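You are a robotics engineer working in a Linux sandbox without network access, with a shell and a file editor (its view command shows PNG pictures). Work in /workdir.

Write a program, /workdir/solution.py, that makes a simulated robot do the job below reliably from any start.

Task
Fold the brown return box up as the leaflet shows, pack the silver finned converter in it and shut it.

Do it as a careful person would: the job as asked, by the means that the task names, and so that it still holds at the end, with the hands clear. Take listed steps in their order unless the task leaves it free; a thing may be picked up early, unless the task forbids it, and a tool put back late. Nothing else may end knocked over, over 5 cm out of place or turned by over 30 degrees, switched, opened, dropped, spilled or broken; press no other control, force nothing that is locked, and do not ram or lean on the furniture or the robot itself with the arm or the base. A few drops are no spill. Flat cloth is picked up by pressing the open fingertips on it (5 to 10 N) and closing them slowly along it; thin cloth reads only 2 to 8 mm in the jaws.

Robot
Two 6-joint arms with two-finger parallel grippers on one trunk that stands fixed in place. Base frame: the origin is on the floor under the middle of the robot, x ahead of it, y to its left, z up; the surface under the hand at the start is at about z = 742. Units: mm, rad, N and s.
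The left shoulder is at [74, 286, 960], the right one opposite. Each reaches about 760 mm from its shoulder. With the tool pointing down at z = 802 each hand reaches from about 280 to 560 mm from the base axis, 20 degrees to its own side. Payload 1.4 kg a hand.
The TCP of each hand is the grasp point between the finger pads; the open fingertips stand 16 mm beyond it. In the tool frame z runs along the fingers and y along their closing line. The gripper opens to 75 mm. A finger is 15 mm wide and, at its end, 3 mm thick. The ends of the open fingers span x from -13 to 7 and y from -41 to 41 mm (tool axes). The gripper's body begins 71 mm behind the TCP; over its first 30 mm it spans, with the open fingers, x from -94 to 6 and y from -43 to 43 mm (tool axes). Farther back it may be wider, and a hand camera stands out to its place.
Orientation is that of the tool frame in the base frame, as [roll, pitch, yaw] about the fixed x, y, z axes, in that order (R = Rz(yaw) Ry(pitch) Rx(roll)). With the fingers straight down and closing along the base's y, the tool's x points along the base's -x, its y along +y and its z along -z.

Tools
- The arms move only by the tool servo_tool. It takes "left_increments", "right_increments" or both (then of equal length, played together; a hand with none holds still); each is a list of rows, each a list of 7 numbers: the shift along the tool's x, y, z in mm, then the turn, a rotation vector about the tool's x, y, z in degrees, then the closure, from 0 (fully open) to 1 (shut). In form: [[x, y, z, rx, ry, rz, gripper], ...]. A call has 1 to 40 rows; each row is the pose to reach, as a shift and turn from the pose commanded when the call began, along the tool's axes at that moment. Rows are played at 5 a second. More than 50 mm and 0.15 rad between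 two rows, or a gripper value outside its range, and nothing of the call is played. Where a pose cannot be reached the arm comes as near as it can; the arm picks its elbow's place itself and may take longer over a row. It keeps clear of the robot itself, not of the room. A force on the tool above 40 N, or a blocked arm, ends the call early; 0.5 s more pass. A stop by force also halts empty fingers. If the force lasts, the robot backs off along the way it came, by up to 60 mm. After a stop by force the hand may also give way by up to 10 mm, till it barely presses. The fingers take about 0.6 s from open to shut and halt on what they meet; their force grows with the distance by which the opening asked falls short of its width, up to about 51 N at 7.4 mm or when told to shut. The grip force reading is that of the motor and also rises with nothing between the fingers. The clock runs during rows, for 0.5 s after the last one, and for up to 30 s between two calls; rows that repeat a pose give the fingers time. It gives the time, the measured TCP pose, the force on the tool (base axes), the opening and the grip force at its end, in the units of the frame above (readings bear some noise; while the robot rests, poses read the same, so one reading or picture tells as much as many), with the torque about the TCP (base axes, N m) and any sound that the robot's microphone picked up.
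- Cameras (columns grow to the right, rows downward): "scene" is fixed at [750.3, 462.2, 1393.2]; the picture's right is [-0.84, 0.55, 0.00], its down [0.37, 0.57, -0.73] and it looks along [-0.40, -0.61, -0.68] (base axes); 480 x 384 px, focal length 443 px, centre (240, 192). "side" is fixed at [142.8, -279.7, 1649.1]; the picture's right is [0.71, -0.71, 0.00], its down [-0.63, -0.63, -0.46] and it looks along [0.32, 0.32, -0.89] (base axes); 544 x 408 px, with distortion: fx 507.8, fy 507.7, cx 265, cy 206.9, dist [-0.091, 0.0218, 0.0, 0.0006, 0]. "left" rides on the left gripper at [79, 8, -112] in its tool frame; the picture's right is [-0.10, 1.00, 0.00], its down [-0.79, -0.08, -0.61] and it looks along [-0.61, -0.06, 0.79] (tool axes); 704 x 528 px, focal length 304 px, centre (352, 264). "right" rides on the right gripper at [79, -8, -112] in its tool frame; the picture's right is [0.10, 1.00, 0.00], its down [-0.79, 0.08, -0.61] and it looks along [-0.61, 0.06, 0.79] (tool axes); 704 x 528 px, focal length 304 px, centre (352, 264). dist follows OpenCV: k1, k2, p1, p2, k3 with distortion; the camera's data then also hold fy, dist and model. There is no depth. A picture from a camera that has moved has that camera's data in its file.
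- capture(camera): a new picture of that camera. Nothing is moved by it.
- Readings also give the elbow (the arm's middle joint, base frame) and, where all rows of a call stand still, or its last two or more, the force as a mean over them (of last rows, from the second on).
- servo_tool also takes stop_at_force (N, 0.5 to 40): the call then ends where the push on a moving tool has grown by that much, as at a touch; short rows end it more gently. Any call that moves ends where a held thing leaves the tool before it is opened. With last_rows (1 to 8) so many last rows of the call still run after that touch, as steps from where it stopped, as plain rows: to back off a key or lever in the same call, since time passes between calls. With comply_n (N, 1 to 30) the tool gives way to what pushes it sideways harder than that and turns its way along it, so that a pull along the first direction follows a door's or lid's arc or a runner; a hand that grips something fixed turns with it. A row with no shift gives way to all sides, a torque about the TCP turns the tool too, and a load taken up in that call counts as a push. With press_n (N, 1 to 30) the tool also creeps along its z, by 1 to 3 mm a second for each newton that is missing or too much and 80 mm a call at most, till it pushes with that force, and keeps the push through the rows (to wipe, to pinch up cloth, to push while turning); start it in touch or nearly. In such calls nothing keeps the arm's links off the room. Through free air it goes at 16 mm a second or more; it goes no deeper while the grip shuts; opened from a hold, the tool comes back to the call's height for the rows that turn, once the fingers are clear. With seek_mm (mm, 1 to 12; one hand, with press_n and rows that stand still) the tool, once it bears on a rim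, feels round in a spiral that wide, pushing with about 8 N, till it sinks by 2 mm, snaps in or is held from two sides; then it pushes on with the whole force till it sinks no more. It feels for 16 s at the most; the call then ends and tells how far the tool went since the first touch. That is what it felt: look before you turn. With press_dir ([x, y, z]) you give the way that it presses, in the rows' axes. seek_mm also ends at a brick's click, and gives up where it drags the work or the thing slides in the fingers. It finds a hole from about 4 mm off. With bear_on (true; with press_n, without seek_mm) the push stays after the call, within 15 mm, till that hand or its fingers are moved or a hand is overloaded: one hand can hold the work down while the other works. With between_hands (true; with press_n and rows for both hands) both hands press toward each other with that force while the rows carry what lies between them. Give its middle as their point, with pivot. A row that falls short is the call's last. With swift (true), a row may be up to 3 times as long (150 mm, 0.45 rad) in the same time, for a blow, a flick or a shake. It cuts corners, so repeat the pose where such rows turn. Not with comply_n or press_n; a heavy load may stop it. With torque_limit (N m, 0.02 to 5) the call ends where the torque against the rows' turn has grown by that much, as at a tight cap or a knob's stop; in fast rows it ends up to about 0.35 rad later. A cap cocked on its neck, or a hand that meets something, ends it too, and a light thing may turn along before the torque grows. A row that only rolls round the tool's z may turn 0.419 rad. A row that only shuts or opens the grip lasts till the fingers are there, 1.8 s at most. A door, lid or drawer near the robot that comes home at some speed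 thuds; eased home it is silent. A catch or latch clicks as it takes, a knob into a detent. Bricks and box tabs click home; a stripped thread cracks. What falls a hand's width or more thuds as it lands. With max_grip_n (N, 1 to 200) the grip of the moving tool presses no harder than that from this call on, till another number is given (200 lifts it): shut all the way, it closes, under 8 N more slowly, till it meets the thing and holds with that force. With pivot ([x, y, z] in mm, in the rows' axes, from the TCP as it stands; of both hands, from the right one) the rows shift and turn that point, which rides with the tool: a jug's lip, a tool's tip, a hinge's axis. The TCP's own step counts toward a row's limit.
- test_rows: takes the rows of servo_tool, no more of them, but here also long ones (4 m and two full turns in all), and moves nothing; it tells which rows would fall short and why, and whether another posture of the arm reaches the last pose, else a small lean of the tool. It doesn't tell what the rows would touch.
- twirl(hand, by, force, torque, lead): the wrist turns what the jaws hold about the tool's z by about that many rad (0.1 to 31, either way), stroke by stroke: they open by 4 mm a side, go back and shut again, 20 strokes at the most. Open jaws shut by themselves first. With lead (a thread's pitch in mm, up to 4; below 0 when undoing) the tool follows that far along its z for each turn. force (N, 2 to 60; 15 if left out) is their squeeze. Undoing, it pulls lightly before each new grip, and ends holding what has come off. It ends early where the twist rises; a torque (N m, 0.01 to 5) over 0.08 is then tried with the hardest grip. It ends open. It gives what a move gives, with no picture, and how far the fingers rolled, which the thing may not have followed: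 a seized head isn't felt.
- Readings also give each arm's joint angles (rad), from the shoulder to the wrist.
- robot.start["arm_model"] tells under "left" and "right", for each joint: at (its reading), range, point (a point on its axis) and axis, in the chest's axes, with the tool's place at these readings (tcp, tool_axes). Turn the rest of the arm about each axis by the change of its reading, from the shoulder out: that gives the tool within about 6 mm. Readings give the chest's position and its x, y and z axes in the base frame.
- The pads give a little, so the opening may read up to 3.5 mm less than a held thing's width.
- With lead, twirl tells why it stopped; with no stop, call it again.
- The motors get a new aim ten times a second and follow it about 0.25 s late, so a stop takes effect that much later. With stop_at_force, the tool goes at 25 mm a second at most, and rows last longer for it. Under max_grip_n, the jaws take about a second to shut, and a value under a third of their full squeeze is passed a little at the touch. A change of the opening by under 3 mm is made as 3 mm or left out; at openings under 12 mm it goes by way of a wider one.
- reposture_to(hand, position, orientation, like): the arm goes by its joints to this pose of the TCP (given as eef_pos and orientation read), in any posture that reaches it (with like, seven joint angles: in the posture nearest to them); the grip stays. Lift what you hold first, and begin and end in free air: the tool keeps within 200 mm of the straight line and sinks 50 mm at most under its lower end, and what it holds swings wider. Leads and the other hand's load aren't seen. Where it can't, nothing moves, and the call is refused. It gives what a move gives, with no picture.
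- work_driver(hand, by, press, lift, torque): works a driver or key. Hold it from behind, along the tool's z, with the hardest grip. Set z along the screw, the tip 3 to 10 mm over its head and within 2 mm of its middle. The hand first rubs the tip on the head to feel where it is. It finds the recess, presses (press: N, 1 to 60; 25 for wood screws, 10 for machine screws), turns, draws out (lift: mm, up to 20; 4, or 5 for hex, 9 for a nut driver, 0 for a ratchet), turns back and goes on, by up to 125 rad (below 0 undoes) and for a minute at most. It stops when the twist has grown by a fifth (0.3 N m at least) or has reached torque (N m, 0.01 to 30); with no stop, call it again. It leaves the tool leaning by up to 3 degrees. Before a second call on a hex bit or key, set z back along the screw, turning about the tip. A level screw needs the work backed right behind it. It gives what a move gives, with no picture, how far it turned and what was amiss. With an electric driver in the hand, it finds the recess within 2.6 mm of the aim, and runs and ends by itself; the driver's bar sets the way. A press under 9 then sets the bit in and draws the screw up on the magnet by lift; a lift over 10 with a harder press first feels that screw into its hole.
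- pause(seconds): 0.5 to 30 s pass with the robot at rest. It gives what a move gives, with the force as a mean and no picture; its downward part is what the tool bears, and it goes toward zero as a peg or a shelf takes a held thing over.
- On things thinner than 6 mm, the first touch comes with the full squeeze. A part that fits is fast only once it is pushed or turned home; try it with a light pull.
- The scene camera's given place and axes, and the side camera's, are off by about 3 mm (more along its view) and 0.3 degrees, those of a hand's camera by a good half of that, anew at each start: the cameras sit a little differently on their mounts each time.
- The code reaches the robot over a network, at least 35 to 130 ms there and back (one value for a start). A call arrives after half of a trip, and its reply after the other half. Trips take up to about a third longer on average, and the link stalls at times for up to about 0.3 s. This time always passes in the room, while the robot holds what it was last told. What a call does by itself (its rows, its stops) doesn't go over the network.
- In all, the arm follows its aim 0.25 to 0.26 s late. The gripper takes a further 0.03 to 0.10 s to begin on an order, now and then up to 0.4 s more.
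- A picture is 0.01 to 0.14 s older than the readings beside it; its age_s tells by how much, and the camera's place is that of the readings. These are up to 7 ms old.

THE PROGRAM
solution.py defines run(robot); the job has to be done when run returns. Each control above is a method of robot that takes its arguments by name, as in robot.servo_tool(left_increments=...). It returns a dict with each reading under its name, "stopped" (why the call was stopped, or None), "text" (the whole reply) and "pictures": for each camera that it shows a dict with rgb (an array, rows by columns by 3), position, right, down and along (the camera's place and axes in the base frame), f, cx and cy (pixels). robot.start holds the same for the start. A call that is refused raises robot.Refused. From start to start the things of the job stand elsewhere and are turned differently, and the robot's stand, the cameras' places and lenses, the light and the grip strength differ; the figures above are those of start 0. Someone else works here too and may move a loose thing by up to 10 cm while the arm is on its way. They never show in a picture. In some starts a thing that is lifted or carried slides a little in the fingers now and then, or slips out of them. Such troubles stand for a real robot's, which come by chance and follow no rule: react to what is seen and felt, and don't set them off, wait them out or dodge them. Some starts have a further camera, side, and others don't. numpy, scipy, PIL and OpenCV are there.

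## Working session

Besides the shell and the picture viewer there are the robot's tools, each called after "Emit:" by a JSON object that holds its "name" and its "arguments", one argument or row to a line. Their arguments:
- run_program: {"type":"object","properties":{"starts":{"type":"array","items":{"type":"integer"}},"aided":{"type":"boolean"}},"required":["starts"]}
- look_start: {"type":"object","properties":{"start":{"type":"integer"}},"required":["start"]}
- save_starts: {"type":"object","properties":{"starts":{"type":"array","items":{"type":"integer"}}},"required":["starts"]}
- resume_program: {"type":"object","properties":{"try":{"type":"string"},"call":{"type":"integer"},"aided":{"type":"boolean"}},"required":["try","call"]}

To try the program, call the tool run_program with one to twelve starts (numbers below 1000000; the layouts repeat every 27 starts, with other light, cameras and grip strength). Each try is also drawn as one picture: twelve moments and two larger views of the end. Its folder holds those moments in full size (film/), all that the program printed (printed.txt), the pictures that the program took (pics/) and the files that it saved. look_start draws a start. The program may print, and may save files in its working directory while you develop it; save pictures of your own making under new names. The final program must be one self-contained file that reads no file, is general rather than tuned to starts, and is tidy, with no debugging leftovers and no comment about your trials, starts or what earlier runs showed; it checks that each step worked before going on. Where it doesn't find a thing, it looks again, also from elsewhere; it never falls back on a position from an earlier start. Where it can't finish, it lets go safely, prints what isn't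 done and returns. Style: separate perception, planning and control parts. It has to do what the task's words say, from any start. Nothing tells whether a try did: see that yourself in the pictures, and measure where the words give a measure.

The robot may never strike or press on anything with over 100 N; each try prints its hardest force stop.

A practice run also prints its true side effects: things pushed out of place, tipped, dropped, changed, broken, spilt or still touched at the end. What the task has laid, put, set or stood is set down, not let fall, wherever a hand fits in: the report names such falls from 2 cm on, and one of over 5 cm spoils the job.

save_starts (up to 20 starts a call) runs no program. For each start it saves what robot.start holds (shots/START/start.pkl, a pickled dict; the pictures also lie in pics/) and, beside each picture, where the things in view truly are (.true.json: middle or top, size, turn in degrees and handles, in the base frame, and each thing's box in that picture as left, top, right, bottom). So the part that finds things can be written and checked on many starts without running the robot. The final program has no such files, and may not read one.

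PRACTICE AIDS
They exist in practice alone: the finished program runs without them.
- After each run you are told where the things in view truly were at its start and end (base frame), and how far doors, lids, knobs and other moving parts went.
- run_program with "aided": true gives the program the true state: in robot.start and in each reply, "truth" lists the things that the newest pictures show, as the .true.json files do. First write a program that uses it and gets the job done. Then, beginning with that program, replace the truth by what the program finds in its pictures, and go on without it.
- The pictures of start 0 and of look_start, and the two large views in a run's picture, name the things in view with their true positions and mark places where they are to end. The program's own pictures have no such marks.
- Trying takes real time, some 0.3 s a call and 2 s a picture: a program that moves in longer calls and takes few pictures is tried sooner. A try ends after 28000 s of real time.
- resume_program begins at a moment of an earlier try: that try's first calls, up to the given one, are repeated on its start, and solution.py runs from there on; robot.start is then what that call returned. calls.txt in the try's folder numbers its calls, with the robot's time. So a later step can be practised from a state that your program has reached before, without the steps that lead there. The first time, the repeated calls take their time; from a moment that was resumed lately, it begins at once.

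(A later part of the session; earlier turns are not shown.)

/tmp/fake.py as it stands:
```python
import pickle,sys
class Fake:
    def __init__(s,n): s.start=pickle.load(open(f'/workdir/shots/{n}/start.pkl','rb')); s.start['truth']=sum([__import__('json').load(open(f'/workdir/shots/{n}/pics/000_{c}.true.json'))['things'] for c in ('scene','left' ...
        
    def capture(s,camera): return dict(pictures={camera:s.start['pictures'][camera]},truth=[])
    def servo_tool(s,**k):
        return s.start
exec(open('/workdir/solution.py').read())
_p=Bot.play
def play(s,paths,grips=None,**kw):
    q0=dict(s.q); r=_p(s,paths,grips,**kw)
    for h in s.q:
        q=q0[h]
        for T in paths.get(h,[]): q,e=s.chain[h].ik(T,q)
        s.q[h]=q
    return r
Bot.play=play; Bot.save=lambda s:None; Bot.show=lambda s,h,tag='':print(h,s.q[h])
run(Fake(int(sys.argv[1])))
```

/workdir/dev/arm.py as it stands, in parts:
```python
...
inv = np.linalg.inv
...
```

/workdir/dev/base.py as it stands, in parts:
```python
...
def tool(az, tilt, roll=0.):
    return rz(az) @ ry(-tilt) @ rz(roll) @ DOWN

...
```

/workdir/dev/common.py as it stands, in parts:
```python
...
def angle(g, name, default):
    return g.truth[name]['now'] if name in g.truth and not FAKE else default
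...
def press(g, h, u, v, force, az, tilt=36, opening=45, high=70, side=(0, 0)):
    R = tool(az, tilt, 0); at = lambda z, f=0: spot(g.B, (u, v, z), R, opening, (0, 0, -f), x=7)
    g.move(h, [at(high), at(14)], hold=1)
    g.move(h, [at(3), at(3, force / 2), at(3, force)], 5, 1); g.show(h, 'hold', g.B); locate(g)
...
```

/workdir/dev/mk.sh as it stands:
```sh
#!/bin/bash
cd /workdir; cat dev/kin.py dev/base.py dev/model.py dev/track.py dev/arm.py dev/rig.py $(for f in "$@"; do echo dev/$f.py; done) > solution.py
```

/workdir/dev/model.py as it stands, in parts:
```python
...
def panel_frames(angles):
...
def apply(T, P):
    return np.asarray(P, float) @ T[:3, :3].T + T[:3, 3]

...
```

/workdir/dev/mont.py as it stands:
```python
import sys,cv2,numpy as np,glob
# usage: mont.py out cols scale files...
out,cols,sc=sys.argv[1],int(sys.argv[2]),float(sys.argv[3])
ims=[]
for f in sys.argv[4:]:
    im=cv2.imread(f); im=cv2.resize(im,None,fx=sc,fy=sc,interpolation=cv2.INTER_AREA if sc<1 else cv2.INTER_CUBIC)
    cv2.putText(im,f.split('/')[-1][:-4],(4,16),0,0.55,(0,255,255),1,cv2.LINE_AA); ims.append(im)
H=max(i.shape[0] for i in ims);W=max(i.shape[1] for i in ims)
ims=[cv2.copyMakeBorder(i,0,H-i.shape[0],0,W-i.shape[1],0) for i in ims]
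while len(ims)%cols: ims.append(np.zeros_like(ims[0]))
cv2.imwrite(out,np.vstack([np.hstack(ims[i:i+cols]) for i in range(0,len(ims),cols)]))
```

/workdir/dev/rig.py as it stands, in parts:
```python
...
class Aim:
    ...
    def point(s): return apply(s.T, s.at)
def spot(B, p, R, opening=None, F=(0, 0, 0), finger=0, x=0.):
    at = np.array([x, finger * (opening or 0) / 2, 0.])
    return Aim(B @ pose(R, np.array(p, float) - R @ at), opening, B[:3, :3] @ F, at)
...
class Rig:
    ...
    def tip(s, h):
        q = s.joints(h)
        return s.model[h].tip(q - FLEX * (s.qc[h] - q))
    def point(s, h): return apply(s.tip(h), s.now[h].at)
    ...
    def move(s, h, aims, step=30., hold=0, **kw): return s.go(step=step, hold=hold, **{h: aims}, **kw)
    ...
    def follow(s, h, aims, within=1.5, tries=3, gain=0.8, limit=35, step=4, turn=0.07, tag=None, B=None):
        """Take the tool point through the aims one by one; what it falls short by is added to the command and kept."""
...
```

```bash
cd /workdir; ls runs/037_start1/pics/*.png; python3 dev/mont.py v/a.png 2 1 $(ls runs/037_start1/pics/*.png | tail -6 | head -4)
```

```text
runs/037_start1/pics/101_left.png
runs/037_start1/pics/102_right.png
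runs/037_start1/pics/107_right.png
runs/037_start1/pics/112_left.png
runs/037_start1/pics/113_right.png
runs/037_start1/pics/115_right.png
```

View /workdir/v/a.png

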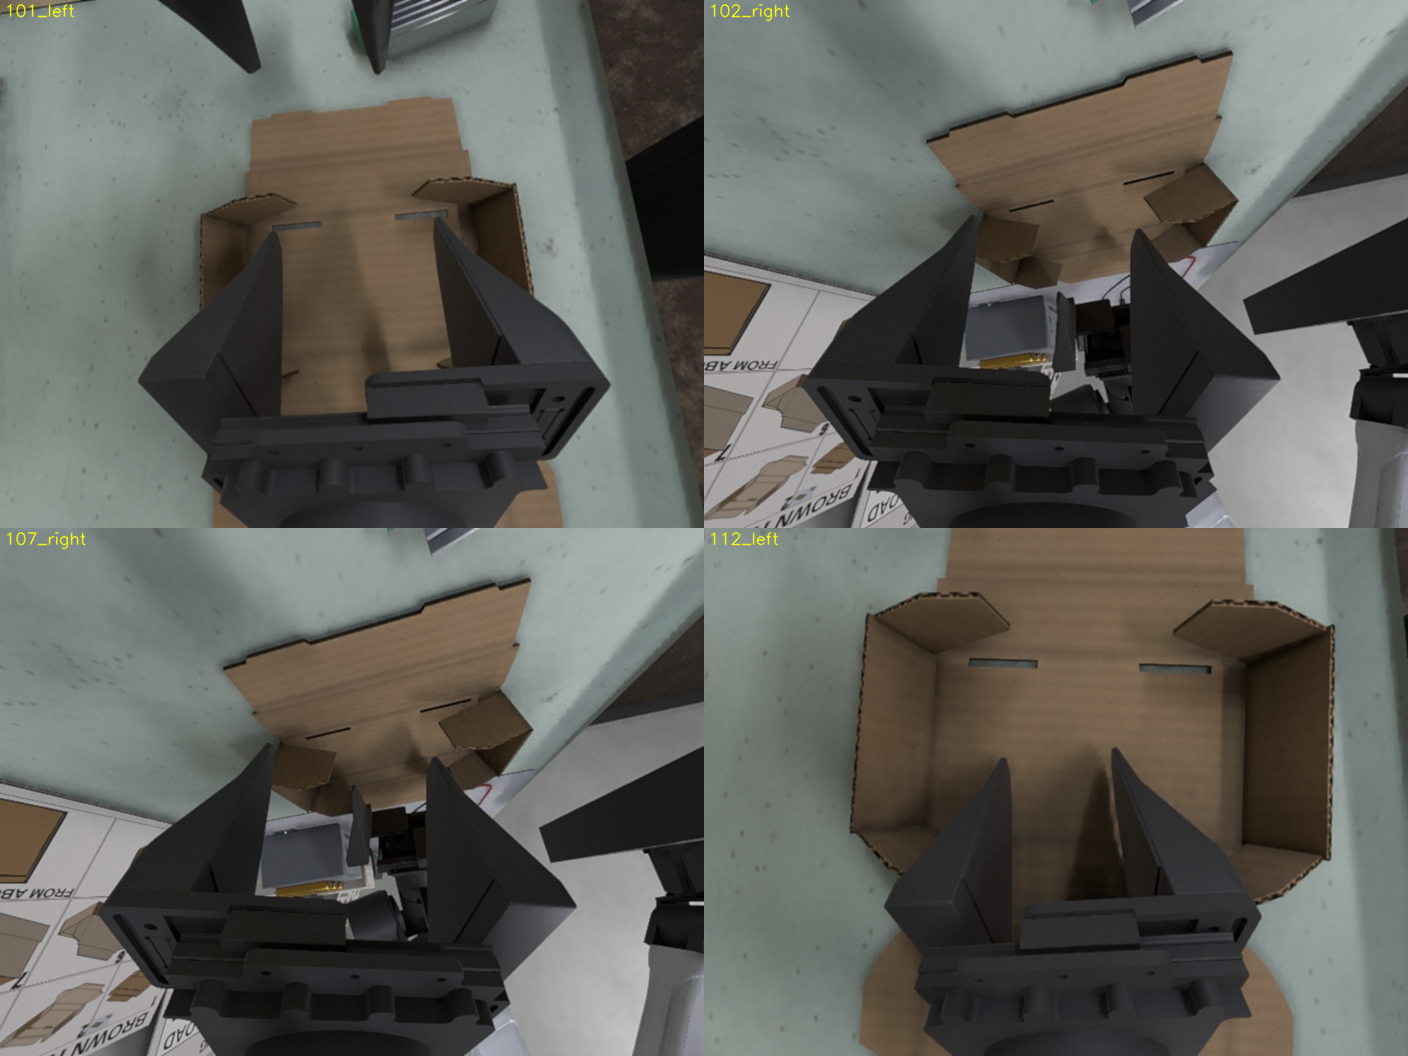

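```bash
cd /workdir; cat > dev/e12.py <<'E'
START, FROM = 1, ('023_start1', 'turn')
def bars(g, u, z, opening, f=0, tilt=46, v=0):
    """Flare edges down and level, tips towards the front; u, z of the flare's corner at the tip."""
    return spot(g.B, (u, v, z), tool(180, tilt, 180), opening, (0, 0, -f), x=-5)
def square(g):
    h = 'left'
    press(g, 'right', -105, 0, 12, 0, 44, 14)
    g.move(h, [bars(g, 0, 110, 75), bars(g, 20, 60, 75)], hold=1)
    for lateral in (-3, 3, 7, 11, 16):
        for s in (15, 35, 55, 75, 95):
            if lateral > 4 + s / 3: continue
            a0 = {k: angle(g, k, 70) for k in ('left side', 'left back ear')}
            c = apply(panel_frames(a0)['left back ear'], (91.5, 107.5, 1.5))
            at = lambda z: bars(g, c[0] - s, z, 40, v=c[1] - lateral - 20)
            g.follow(h, [at(c[2] + 14)], 1.0, 4, step=20)
            for dz in range(8, -20, -2):
                g.follow(h, [at(c[2] + dz)], 1.0, 1, gain=0.5)
                d = [angle(g, k, 70) - a0[k] for k in a0]
                if max(map(abs, d)) > 0.8: break
            p = apply(inv(g.B), g.point(h))
            print('s %.0f lat %.1f  corner above tip %.1f  dside %.1f dear %.1f' % (c[0] - p[0], c[1] - p[1] - 20, c[2] - p[2], *d))
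            g.move(h, at(c[2] + 16), 10); g.bias[h] *= 0
STAGES = [drag, left_side, right_side, ears, turn, square]
E
dev/mk.sh cal common e12 main; python3 dev/fake.py 1 2>&1 | grep -E '!!|==|Error' | tail -4
```

```text
   !! call 422 {'table': 6, 'joint': 2}
   !! call 423 {'table': 4, 'joint': 2}
   !! call 424 {'joint': 2}
== square call 424 t=471
```

Emit:
{"name": "resume_program", "arguments": {
  "try": "023_start1",
  "call": 69,
  "aided": true
}}

```text
start 1: the program ran to its end; ended at 407 s after 239 calls; force stops 0; side effects: pk box inner is still touched; picture: runs/038_start1/film.png
truly, at the start (base frame, mm): brown return box middle [386.0, 92.0, 741.0], turned -77.0 degrees; silver finned converter middle [328.0, -132.0, 752.0], turned 17.0 degrees; brown return box inside top [387.0, 93.0, 743.0], turned -77.0 degrees; brown return box left side middle [364.0, 191.0, 741.0], turned to 0.0 degrees (shut 90.0, open 0.0); brown return box left front ear middle [296.0, 175.0, 741.0], turned to -0.0 degrees (shut 90.0, open 0.0); brown return box right front ear middle [340.0, -21.0, 741.0], turned to -0.0 degrees (shut 90.0, open 0.0); brown return box left back ear middle [430.0, 205.0, 741.0], turned to 0.0 degrees (shut 90.0, open 0.0); brown return box front wall middle [319.0, 77.0, 741.0], turned to -0.0 degrees (shut 90.0, open 0.0); brown return box wall top middle [297.0, 73.0, 741.0], turned to -0.0 degrees (shut 90.0, open 0.0); brown return box back wall middle [452.0, 107.0, 741.0], turned to 0.0 degrees (shut 90.0, open 0.0); brown return box inner wall middle [276.0, 68.0, 741.0], turned to 0.0 degrees (shut 90.0, open 0.0); brown return box right side middle [408.0, -6.0, 741.0], turned to 0.0 degrees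 (shut 90.0, open 0.0); brown return box left lid wing middle [497.0, 209.0, 741.0], turned to 0.0 degrees (shut 90.0, open 0.0); brown return box lid middle [514.0, 121.0, 741.0], turned to 0.0 degrees (shut 90.0, open 0.0); burnt fan middle [279.0, -280.0, 754.0], turned -96.0 degrees; tray middle [410.0, -260.0, 754.0], turned -90.0 degrees
truly, at the end (base frame, mm): brown return box middle [388.0, 72.0, 742.0], turned 0.0 degrees; silver finned converter middle [328.0, -132.0, 752.0], turned 17.0 degrees; brown return box inside top [389.0, 74.0, 743.0], turned 0.0 degrees; brown return box inner wall middle [388.0, -40.0, 741.0], turned to 0.3 degrees (shut 90.0, open 0.0); brown return box wall top middle [388.0, -18.0, 741.0], turned to -0.2 degrees (shut 90.0, open 0.0); brown return box front wall middle [388.0, 4.0, 742.0], turned to -0.1 degrees (shut 90.0, open 0.0); brown return box left front ear middle [322.0, 25.0, 768.0], turned to 84.2 degrees (shut 90.0, open 0.0); brown return box left side middle [300.0, 73.0, 759.0], turned to 68.9 degrees (shut 90.0, open 0.0); brown return box right front ear middle [456.0, 24.0, 768.0], turned to 84.3 degrees (shut 90.0, open 0.0); brown return box left back ear middle [320.0, 124.0, 767.0], turned to 76.1 degrees (shut 90.0, open 0.0); brown return box right side middle [478.0, 72.0, 759.0], turned to 65.8 degrees (shut 90.0, open 0.0); brown return box back wall middle [389.0, 141.0, 742.0], turned to 0.6 degrees (shut 90.0, open 0.0); brown return box right back ear middle [459.0, 122.0, 767.0], turned to 78.4 degrees (shut 90.0, open 0.0); brown return box lid middle [389.0, 204.0, 743.0], turned to 0.3 degrees (shut 90.0, open 0.0); brown return box left lid wing middle [299.0, 206.0, 743.0], turned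 to 0.5 degrees (shut 90.0, open 0.0); brown return box right lid wing middle [480.0, 205.0, 743.0], turned to 0.6 degrees (shut 90.0, open 0.0)
truly, parts that move: brown return box left side turns from 90 (shut) to 0 (open) degrees: 0 at the start, 0 to 73.4 on the way, 68.9 at the end; brown return box left front ear turns from 90 (shut) to 0 (open) degrees: -0 at the start, -0 to 84.4 on the way, 84.2 at the end; brown return box right front ear turns from 90 (shut) to 0 (open) degrees: -0 at the start, -0 to 84.5 on the way, 84.3 at the end; brown return box left back ear turns from 90 (shut) to 0 (open) degrees: 0 at the start, 0 to 78.2 on the way, 76.1 at the end; brown return box front wall turns from 90 (shut) to 0 (open) degrees: -0 at the start, -0.1 to 0.8 on the way, -0.1 at the end; brown return box wall top turns from 90 (shut) to 0 (open) degrees: -0 at the start, -0.2 to -0 on the way, -0.2 at the end; brown return box back wall turns from 90 (shut) to 0 (open) degrees: 0 at the start, 0 to 0.6 on the way, 0.6 at the end; brown return box inner wall turns from 90 (shut) to 0 (open) degrees: 0 at the start, 0 to 0.3 on the way, 0.3 at the end
hold r -107.0 -0.4 3.2 F 0.6 -0.1 -12.8 |ls=70 rs=66 lfe=84 rfe=84 lbe=76 rbe=78| 388 72 90 0
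s 15 lat -2.2  corner above tip 1.6  dside 1.2 dear 0.2
s 36 lat -1.9  corner above tip 1.6  dside 1.4 dear 0.2
s 56 lat -1.4  corner above tip 1.2  dside 1.4 dear 0.4
s 76 lat -0.3  corner above tip -0.9  dside 2.8 dear 1.4
s 96 lat 0.9  corner above tip -8.2  dside 3.2 dear 2.1
s 15 lat 5.1  corner above tip 2.9  dside 1.9 dear 0.1
s 36 lat 3.7  corner above tip 2.3  dside 0.9 dear 0.1
s 56 lat 5.6  corner above tip 2.3  dside 0.9 dear 0.2
s 76 lat 5.6  corner above tip -0.2  dside 3.5 dear 1.4
s 96 lat 4.5  corner above tip -8.3  dside 0.9 dear 0.6
s 15 lat 10.3  corner above tip 12.4  dside 2.3 dear 0.2
s 36 lat 9.2  corner above tip 4.7  dside 3.8 dear 0.4
s 55 lat 9.2  corner above tip 3.2  dside 1.9 dear -0.5
s 75 lat 9.2  corner above tip 0.3  dside 2.2 dear 0.8
s 97 lat 10.5  corner above tip -8.3  dside 2.9 dear 1.6
s 36 lat 14.3  corner above tip 16.1  dside 0.3 dear 0.0
s 55 lat 11.9  corner above tip 3.5  dside 1.3 dear 0.2
s 75 lat 13.8  corner above tip 0.2  dside 1.2 dear 0.3
s 96 lat 13.1  corner above tip -8.4  dside 2.4 dear 1.1
s 56 lat 20.4  corner above tip 15.6  dside 1.4 dear 0.6
s 75 lat 18.8  corner above tip 2.4  dside 3.2 dear 0.8
s 97 lat 17.9  corner above tip -7.7  dside 0.8 dear 0.9
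== square call 308 t=407
```

```bash
cd /workdir; ls dev; wc -l dev/*.py
```

```text
all.py
arm.py
base.py
cal.py
cal0.pkl
cal1.pkl
cal15.pkl
calib1.py
calib2.py
calib3.py
clear.py
common.py
e1.py
e10.py
e11.py
e12.py
e2.py
e3.py
e4.py
e5.py
e6.py
e7.py
e8.py
e9.py
fake.py
geo.py
kin.py
main.py
mk.sh
model.py
mont.py
ortho.npy
rig.py
track.py
trueposes.json
views.pkl
views2.pkl
     5 dev/all.py
    87 dev/arm.py
    81 dev/base.py
     6 dev/cal.py
    12 dev/calib1.py
    31 dev/calib2.py
    62 dev/calib3.py
    46 dev/clear.py
   134 dev/common.py
    15 dev/e1.py
   167 dev/e10.py
    57 dev/e11.py
    23 dev/e12.py
    22 dev/e2.py
    19 dev/e3.py
    22 dev/e4.py
    54 dev/e5.py
    61 dev/e6.py
    80 dev/e7.py
    94 dev/e8.py
   176 dev/e9.py
    30 dev/fake.py
    31 dev/geo.py
    47 dev/kin.py
    18 dev/main.py
    61 dev/model.py
    11 dev/mont.py
   124 dev/rig.py
   116 dev/track.py
  1692 total
```

```bash
cd /workdir/dev; cat common.py; cat e12.py; cat main.py
```

```text
def cs(a): return np.cos(np.radians(a)), np.sin(np.radians(a))
def park(g, s, z=130):
    return spot(g.B, (-10, s * 215, z), tool(-s * 65, 20, 0))
def rise(g, h, dz, opening=None):
    a = g.now[h]
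    return Aim(shift([0, 0, dz]) @ a.T, opening)
def angle(g, name, default):
    return g.truth[name]['now'] if name in g.truth and not FAKE else default
def locate(g):
    if FAKE: return
    t = truth_of(g.last)
    pairs = [((0, 0), t['box']['centre'][:2])] if 'box' in t else []
    pairs += [(p, t[k]['pivot'][:2]) for k, p in (('left side', (0, 81.5)), ('right side', (0, -81.5)), ('front wall', (-49, 0)), ('back wall', (49, 0))) if k in t]
    if len(pairs) < 3: print('not located'); return
    a, b = (np.array([complex(*p[i]) for p in pairs]) for i in (0, 1))
    w = np.angle(((b - b.mean()) * (a - a.mean()).conj()).sum()); c = b.mean() - a.mean() * np.exp(1j * w)
    g.B = box_pose([c.real, c.imag, w])
def hold(g, s, u, v, force, az=82, tilt=36, opening=45, high=70):
    h = HAND[s]; R = tool(-s * az, tilt, 0); at = lambda z, f=0: spot(g.B, (u, v, z), R, opening, (0, 0, -f), x=7)
    g.move(h, [at(high), at(14)], hold=1)
    g.move(h, [at(3), at(3, force / 2), at(3, force)], 5, 1); g.show(h, 'hold', g.B); locate(g)
def ease(g, h):
    a = g.now[h]; return [Aim(a.T, None, a.F / 2, a.at), Aim(a.T, None, a.F * 0, a.at)]
def unhold(g, s):
    h = HAND[s]; g.move(h, ease(g, h) + [rise(g, h, 70), park(g, s)])
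class Stroke:
    """Aims for a finger pad that folds a flat panel up about the crease through `at`; `out` is the heading from crease to edge."""
    def __init__(s, g, h, at, out, width, effort, yaw, lean=0, opening=30):
        s.g, s.h, s.r, s.T, s.opening = g, h, width, effort, opening
        s.C = g.B @ pose(rz(out), [*at, 0]); s.R = rx(lean) @ rz(yaw - out) @ DOWN; s.finger = np.sign(s.R[0, 1])
        s.x = 0 if not lean else (7 if s.R[2, 0] < 0 else -5)
    def aim(s, d, z, fd=0, fz=0, tilt=4): return spot(s.C, (d, 0, z), ry(tilt) @ s.R, s.opening, (fd, 0, fz), s.finger, s.x)
    def prise(s, top=36):
        g, h, r, at = s.g, s.h, s.r, s.aim; N = 4 * s.T
        g.move(h, [at(r + 10, 70), at(r + 9, 14)], hold=1)
        g.move(h, at(r + 7, 1, 0, -3), 5, 1)
        g.move(h, [at(r, 0, -2, -3), at(r - 1, 0, -0.4 * N, -3), at(r - 2, 0, -0.7 * N, -4), at(r - 3, 0, -N, -4)], 3, 1); g.show(h, 'push', g.B)
        def arc(a, N):
            c, n = cs(a); ft = min(a / 14, 1.3) * s.T
            return at((r - 2) * c, r * n, -N * c - ft * n, -N * n + ft * c + 1.5)
        g.move(h, [arc(a, 0.86 * N) for a in range(0, top + 1, 3)], 5, 1); g.show(h, 'lift', g.B)
        g.move(h, [arc(top, 0.4 * N), at(r - 2, r / 2), at(r + 10, r / 2 - 3)], 6)
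    def along(s, a, tilt, load=1., depth=8):
        c, n = cs(a); T = s.T * load; N = T / np.tan(np.radians(np.clip(a + tilt, 16, 90)))
        ec, en = cs(max(a, 90 - tilt))
        return s.aim(s.r * c + 1.5 * n - depth * ec, max(1.5 + s.r * n - 1.5 * c - depth * en, 0.5), -N * c - T * n, -N * n + T * c, tilt)
    def sweep(s, top, tilt, start=12, end_tilt=None):
        g, h, r = s.g, s.h, s.r; t = lambda a: tilt if end_tilt is None else np.interp(a, [60, 130], [tilt, end_tilt])
        g.move(h, [s.aim(r + 9, 3, tilt=tilt), s.aim(r + 4, 1, 0, -2, tilt)], 6, 1); g.show(h, 'seat', g.B)
        g.move(h, [s.along(start, tilt, 0.4)] + [s.along(a, t(a)) for a in (*range(start, 48, 4), *range(48, top, 10), top)], 10, 2); g.show(h, 'top', g.B)
    def leave(s, top, tilt):
        s.g.move(s.h, [s.along(top - 15, tilt, 0), s.along(min(top - 30, 100), tilt, 0), s.aim(10, s.r + 5, tilt=tilt), s.aim(18, 75, tilt=tilt)], 12); s.g.show(s.h, 'off', s.g.B)
def side(g, s):
    k = Stroke(g, HAND[s], (0, s * 81.5), s * 90, 38, 3.5, 0)
    k.prise(); k.sweep(148, 30); k.leave(140, 30)
def feasible(g, h, aim):
    return g.model[h].solve(aim.T, g.qd[h], 0.06)[1] < 0.5
def in_panel(B, name, angles, p, z, x, opening):
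    """Fingers astride a panel: tips at its point p, pointing along z (flat blank's axes)."""
    z, x = np.array(z, float), np.array(x, float)
    return Aim(B @ panel_frames(angles)[name] @ pose(np.array([x, np.cross(z, x), z]).T, [*p, THICK / 2]), opening)
def ear(g, s, e, h=None, top=160):
    h = h or HAND[s]; wall = HAND[s] + ' side'; name = HAND[s] + (' front ear' if e < 0 else ' back ear'); th0 = angle(g, wall, 68)
    def at(a, th, opening, up=0, flip=1):
        return in_panel(g.B, name, {wall: th, name: a}, (e * 79, s * (81.5 + 17 + up)), (0, -s, 0), (-e * flip, 0, 0), opening)
    best = None
    for flip in (1, -1):
        ok = []; q = g.qd[h]
        for a in range(0, top + 1, 5):
            q, err = g.model[h].solve(at(a, 80, 0, 0, flip).T, q, 0.06)
            if err < 0.5: ok.append(a)
        if ok and (best is None or len(ok) > len(best[1])): best = flip, ok
    flip, ok = best; a0, a1 = ok[0] + 5 * (ok[0] > 0), ok[-1]; print('ear', name, flip, a0, a1)
    first = lambda up: Aim(pose(at(a0, 80, 0, 0, flip).T[:3, :3], at(0, th0, 0, up).T[:3, 3]), 36)
    g.move(h, [first(55), first(2)], hold=1); g.show(h, 'down', g.B)
    g.move(h, [at(a0, 78, 14, 0, flip), at(a0, 80, 0, 0, flip)], 8, 2); g.show(h, 'pinch %.1f' % g.last[h + '_opening'], g.B)
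    g.move(h, [at(a, 80, 0, 0, flip) for a in range(a0, a1 + 1, 5)], 8, 2); g.show(h, 'turned', g.B)
    g.move(h, [at(a, 80, 0, 0, flip) for a in range(a1, 99, -7)] + [at(95, 76, 20, 0, flip)] * 3 + [at(95, 76, 24, 55, flip)], 12); g.show(h, 'off', g.B)
def slide(g, h, goal, u=0, f=15, az=-60, opening=70):
    at = lambda B, z, f=0, side=(0, 0): spot(B, (u, 0, z), tool(az, 0, 0), opening, B[:3, :3].T @ (*side, -f))
    g.move(h, [at(g.B, 70), at(g.B, 14)], hold=1); g.move(h, [at(g.B, 3), at(g.B, 3, f / 2), at(g.B, 3, f)], 5, 1); g.show(h, 'press', g.B)
    B = box_pose(goal); d = (at(B, 3).point() - at(g.B, 3).point())[:2]; pull = 0.42 * f * d / max(np.linalg.norm(d), 5)
    g.move(h, [at(g.B, 3, f, pull / 2), at(g.B, 3, f, pull), at(B, 3, f, pull)], 5, 2, turn=0.04); g.show(h, 'drag', B)
    g.move(h, [at(B, 3, f)], 5, 2); g.show(h, 'drag', B)
    g.move(h, [at(B, 3, f / 2), at(B, 3, 0), rise(g, h, 70), park(g, 1 if h == 'left' else -1)]); locate(g)
    if FAKE: g.B = B
def drag(g):
    g.go(left=park(g, 1), right=park(g, -1)); g.snap('scene'); g.snap('side')
    slide(g, 'left', [362, 92, 0])
def left_side(g):
    hold(g, -1, 0, -42, 22); side(g, 1); g.move('left', park(g, 1)); unhold(g, -1)
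def right_side(g):
    hold(g, 1, 0, 42, 22); side(g, -1)
def ears(g):
    g.move('right', park(g, -1)); unhold(g, 1)
    for s in (-1, 1):
        hold(g, -s, 150, -s * 72, 15, az=70, tilt=40, opening=40); ear(g, s, -1); ear(g, s, 1); g.move(HAND[s], park(g, s)); unhold(g, -s)
def reach(g, h, aims, margin=0.06):
    """How many of the aims, from the first on, the hand can reach."""
    q = g.qd[h]
    for k, a in enumerate(aims):
        q, err = g.model[h].solve(a.T, q, margin)
        if err > 0.5: return k
    return len(aims)
def carry(g, goals):
    """Slide the box through these poses, holding a side wall."""
    Bs = [g.B] + [box_pose([x, y, np.radians(w)]) for x, y, w in goals]
    while len(Bs) > 1:
        def at(s, flip, B, th, opening=0, up=0):
            return in_panel(B, HAND[s] + ' side', {HAND[s] + ' side': th}, (0, s * (81.5 + 18 + up)), (0, -s, 0), (-flip, 0, 0), opening)
        n, h, s, flip = max((reach(g, h, [at(s, flip, Bs[0], 78, 0, 55)] + [at(s, flip, B, 78) for B in Bs]) - 1, h, s, flip) for h in HANDS for s in (1, -1) for flip in (1, -1))
        print('carry', n, h, s, flip); assert n > 1
        th0 = angle(g, HAND[s] + ' side', 66); a = lambda *k: at(s, flip, *k)
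        first = lambda up: Aim(pose(a(g.B, 78).T[:3, :3], a(g.B, th0 + 3, 0, up).T[:3, 3]), 36)
        g.move(h, [first(55), first(2)], hold=1)
        g.move(h, [a(g.B, 76, 14), a(g.B, 78)], 8, 2); g.show(h, 'pinch', g.B)
        g.move(h, [a(B, 78, 0, 2) for B in Bs[:n]], 10, 2, turn=0.08); Bs = Bs[n - 1:]; g.B = Bs[0]; g.show(h, 'there', g.B)
        g.move(h, [a(g.B, 75, 20)] * 3 + [a(g.B, 75, 24, 55)], 12); g.show(h, 'off', g.B)
        g.move(h, park(g, 1 if h == 'left' else -1))
def turn(g):
    carry(g, [(364 + w / 4, 85 - w / 6, w) for w in range(10, 91, 10)]); g.snap('scene'); g.snap('side'); g.pause(0.5); locate(g)
def park(g, s, z=130):
    return spot(shift([350, 85, 740]), (0, s * 215, z), tool(-s * 65, 20, 0))
def press(g, h, u, v, force, az, tilt=36, opening=45, high=70, side=(0, 0)):
    R = tool(az, tilt, 0); at = lambda z, f=0: spot(g.B, (u, v, z), R, opening, (0, 0, -f), x=7)
    g.move(h, [at(high), at(14)], hold=1)
    g.move(h, [at(3), at(3, force / 2), at(3, force)], 5, 1); g.show(h, 'hold', g.B); locate(g)
def chain(w, b):
    iw = min(12, b / 2) + max(0, b - 147)
    return panel_frames({'front wall': w, 'wall top': b - iw, 'inner wall': iw})
def pad(g, u, z, tilt, opening, fu=0, fz=0, v=8, finger=-1):
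    """The outer (or inner) finger's tip at u, z; the jaws close along u."""
    R = ry(-tilt) @ rz(-90) @ DOWN
    return spot(g.B, (u, v, z), R, opening, (fu, 0, fz), finger * np.sign(R[0, 1]))
START, FROM = 1, ('023_start1', 'turn')
def bars(g, u, z, opening, f=0, tilt=46, v=0):
    """Flare edges down and level, tips towards the front; u, z of the flare's corner at the tip."""
    return spot(g.B, (u, v, z), tool(180, tilt, 180), opening, (0, 0, -f), x=-5)
def square(g):
    h = 'left'
    press(g, 'right', -105, 0, 12, 0, 44, 14)
    g.move(h, [bars(g, 0, 110, 75), bars(g, 20, 60, 75)], hold=1)
    for lateral in (-3, 3, 7, 11, 16):
        for s in (15, 35, 55, 75, 95):
            if lateral > 4 + s / 3: continue
            a0 = {k: angle(g, k, 70) for k in ('left side', 'left back ear')}
            c = apply(panel_frames(a0)['left back ear'], (91.5, 107.5, 1.5))
            at = lambda z: bars(g, c[0] - s, z, 40, v=c[1] - lateral - 20)
            g.follow(h, [at(c[2] + 14)], 1.0, 4, step=20)
            for dz in range(8, -20, -2):
                g.follow(h, [at(c[2] + dz)], 1.0, 1, gain=0.5)
                d = [angle(g, k, 70) - a0[k] for k in a0]
                if max(map(abs, d)) > 0.8: break
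            p = apply(inv(g.B), g.point(h))
            print('s %.0f lat %.1f  corner above tip %.1f  dside %.1f dear %.1f' % (c[0] - p[0], c[1] - p[1] - 20, c[2] - p[2], *d))
            g.move(h, at(c[2] + 16), 10); g.bias[h] *= 0
STAGES = [drag, left_side, right_side, ears, turn, square]
FAKE = False
def run(robot):
    stages = list(STAGES)
    if FROM:
        S = pickle.load(open('/workdir/runs/%s/state_%s.pkl' % FROM, 'rb'))
        g = Rig(robot, S['start']); g.calls = S['calls']; g.truth = S['truth']
        for h in HANDS: g.model[h].x, g.model[h].tip_in_camera = S['model'][h]
        g.cmd, g.qc, g.qd = S['cmd'], S['qc'], S['qd']; g.now = {h: Aim(**a) for h, a in S['now'].items()}
        g.B = S['B']; stages = stages[[f.__name__ for f in stages].index(FROM[1]) + 1:]
    else:
        g = Rig(robot); c = CAL[START]; g.B = box_pose(c['box'])
        for h in HANDS: g.model[h].x, g.model[h].tip_in_camera = map(np.array, c[h])
    try:
        for f in stages:
            f(g); print('==', f.__name__, 'call', g.calls, 't=%.0f' % g.last['time_s'])
            pickle.dump(dict(start=g.start, calls=g.calls, truth=g.truth, B=g.B, model={h: (m.x, m.tip_in_camera) for h, m in g.model.items()}, **g.state()), open('state_%s.pkl' % f.__name__, 'wb'))
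    finally:
        g.save()
```

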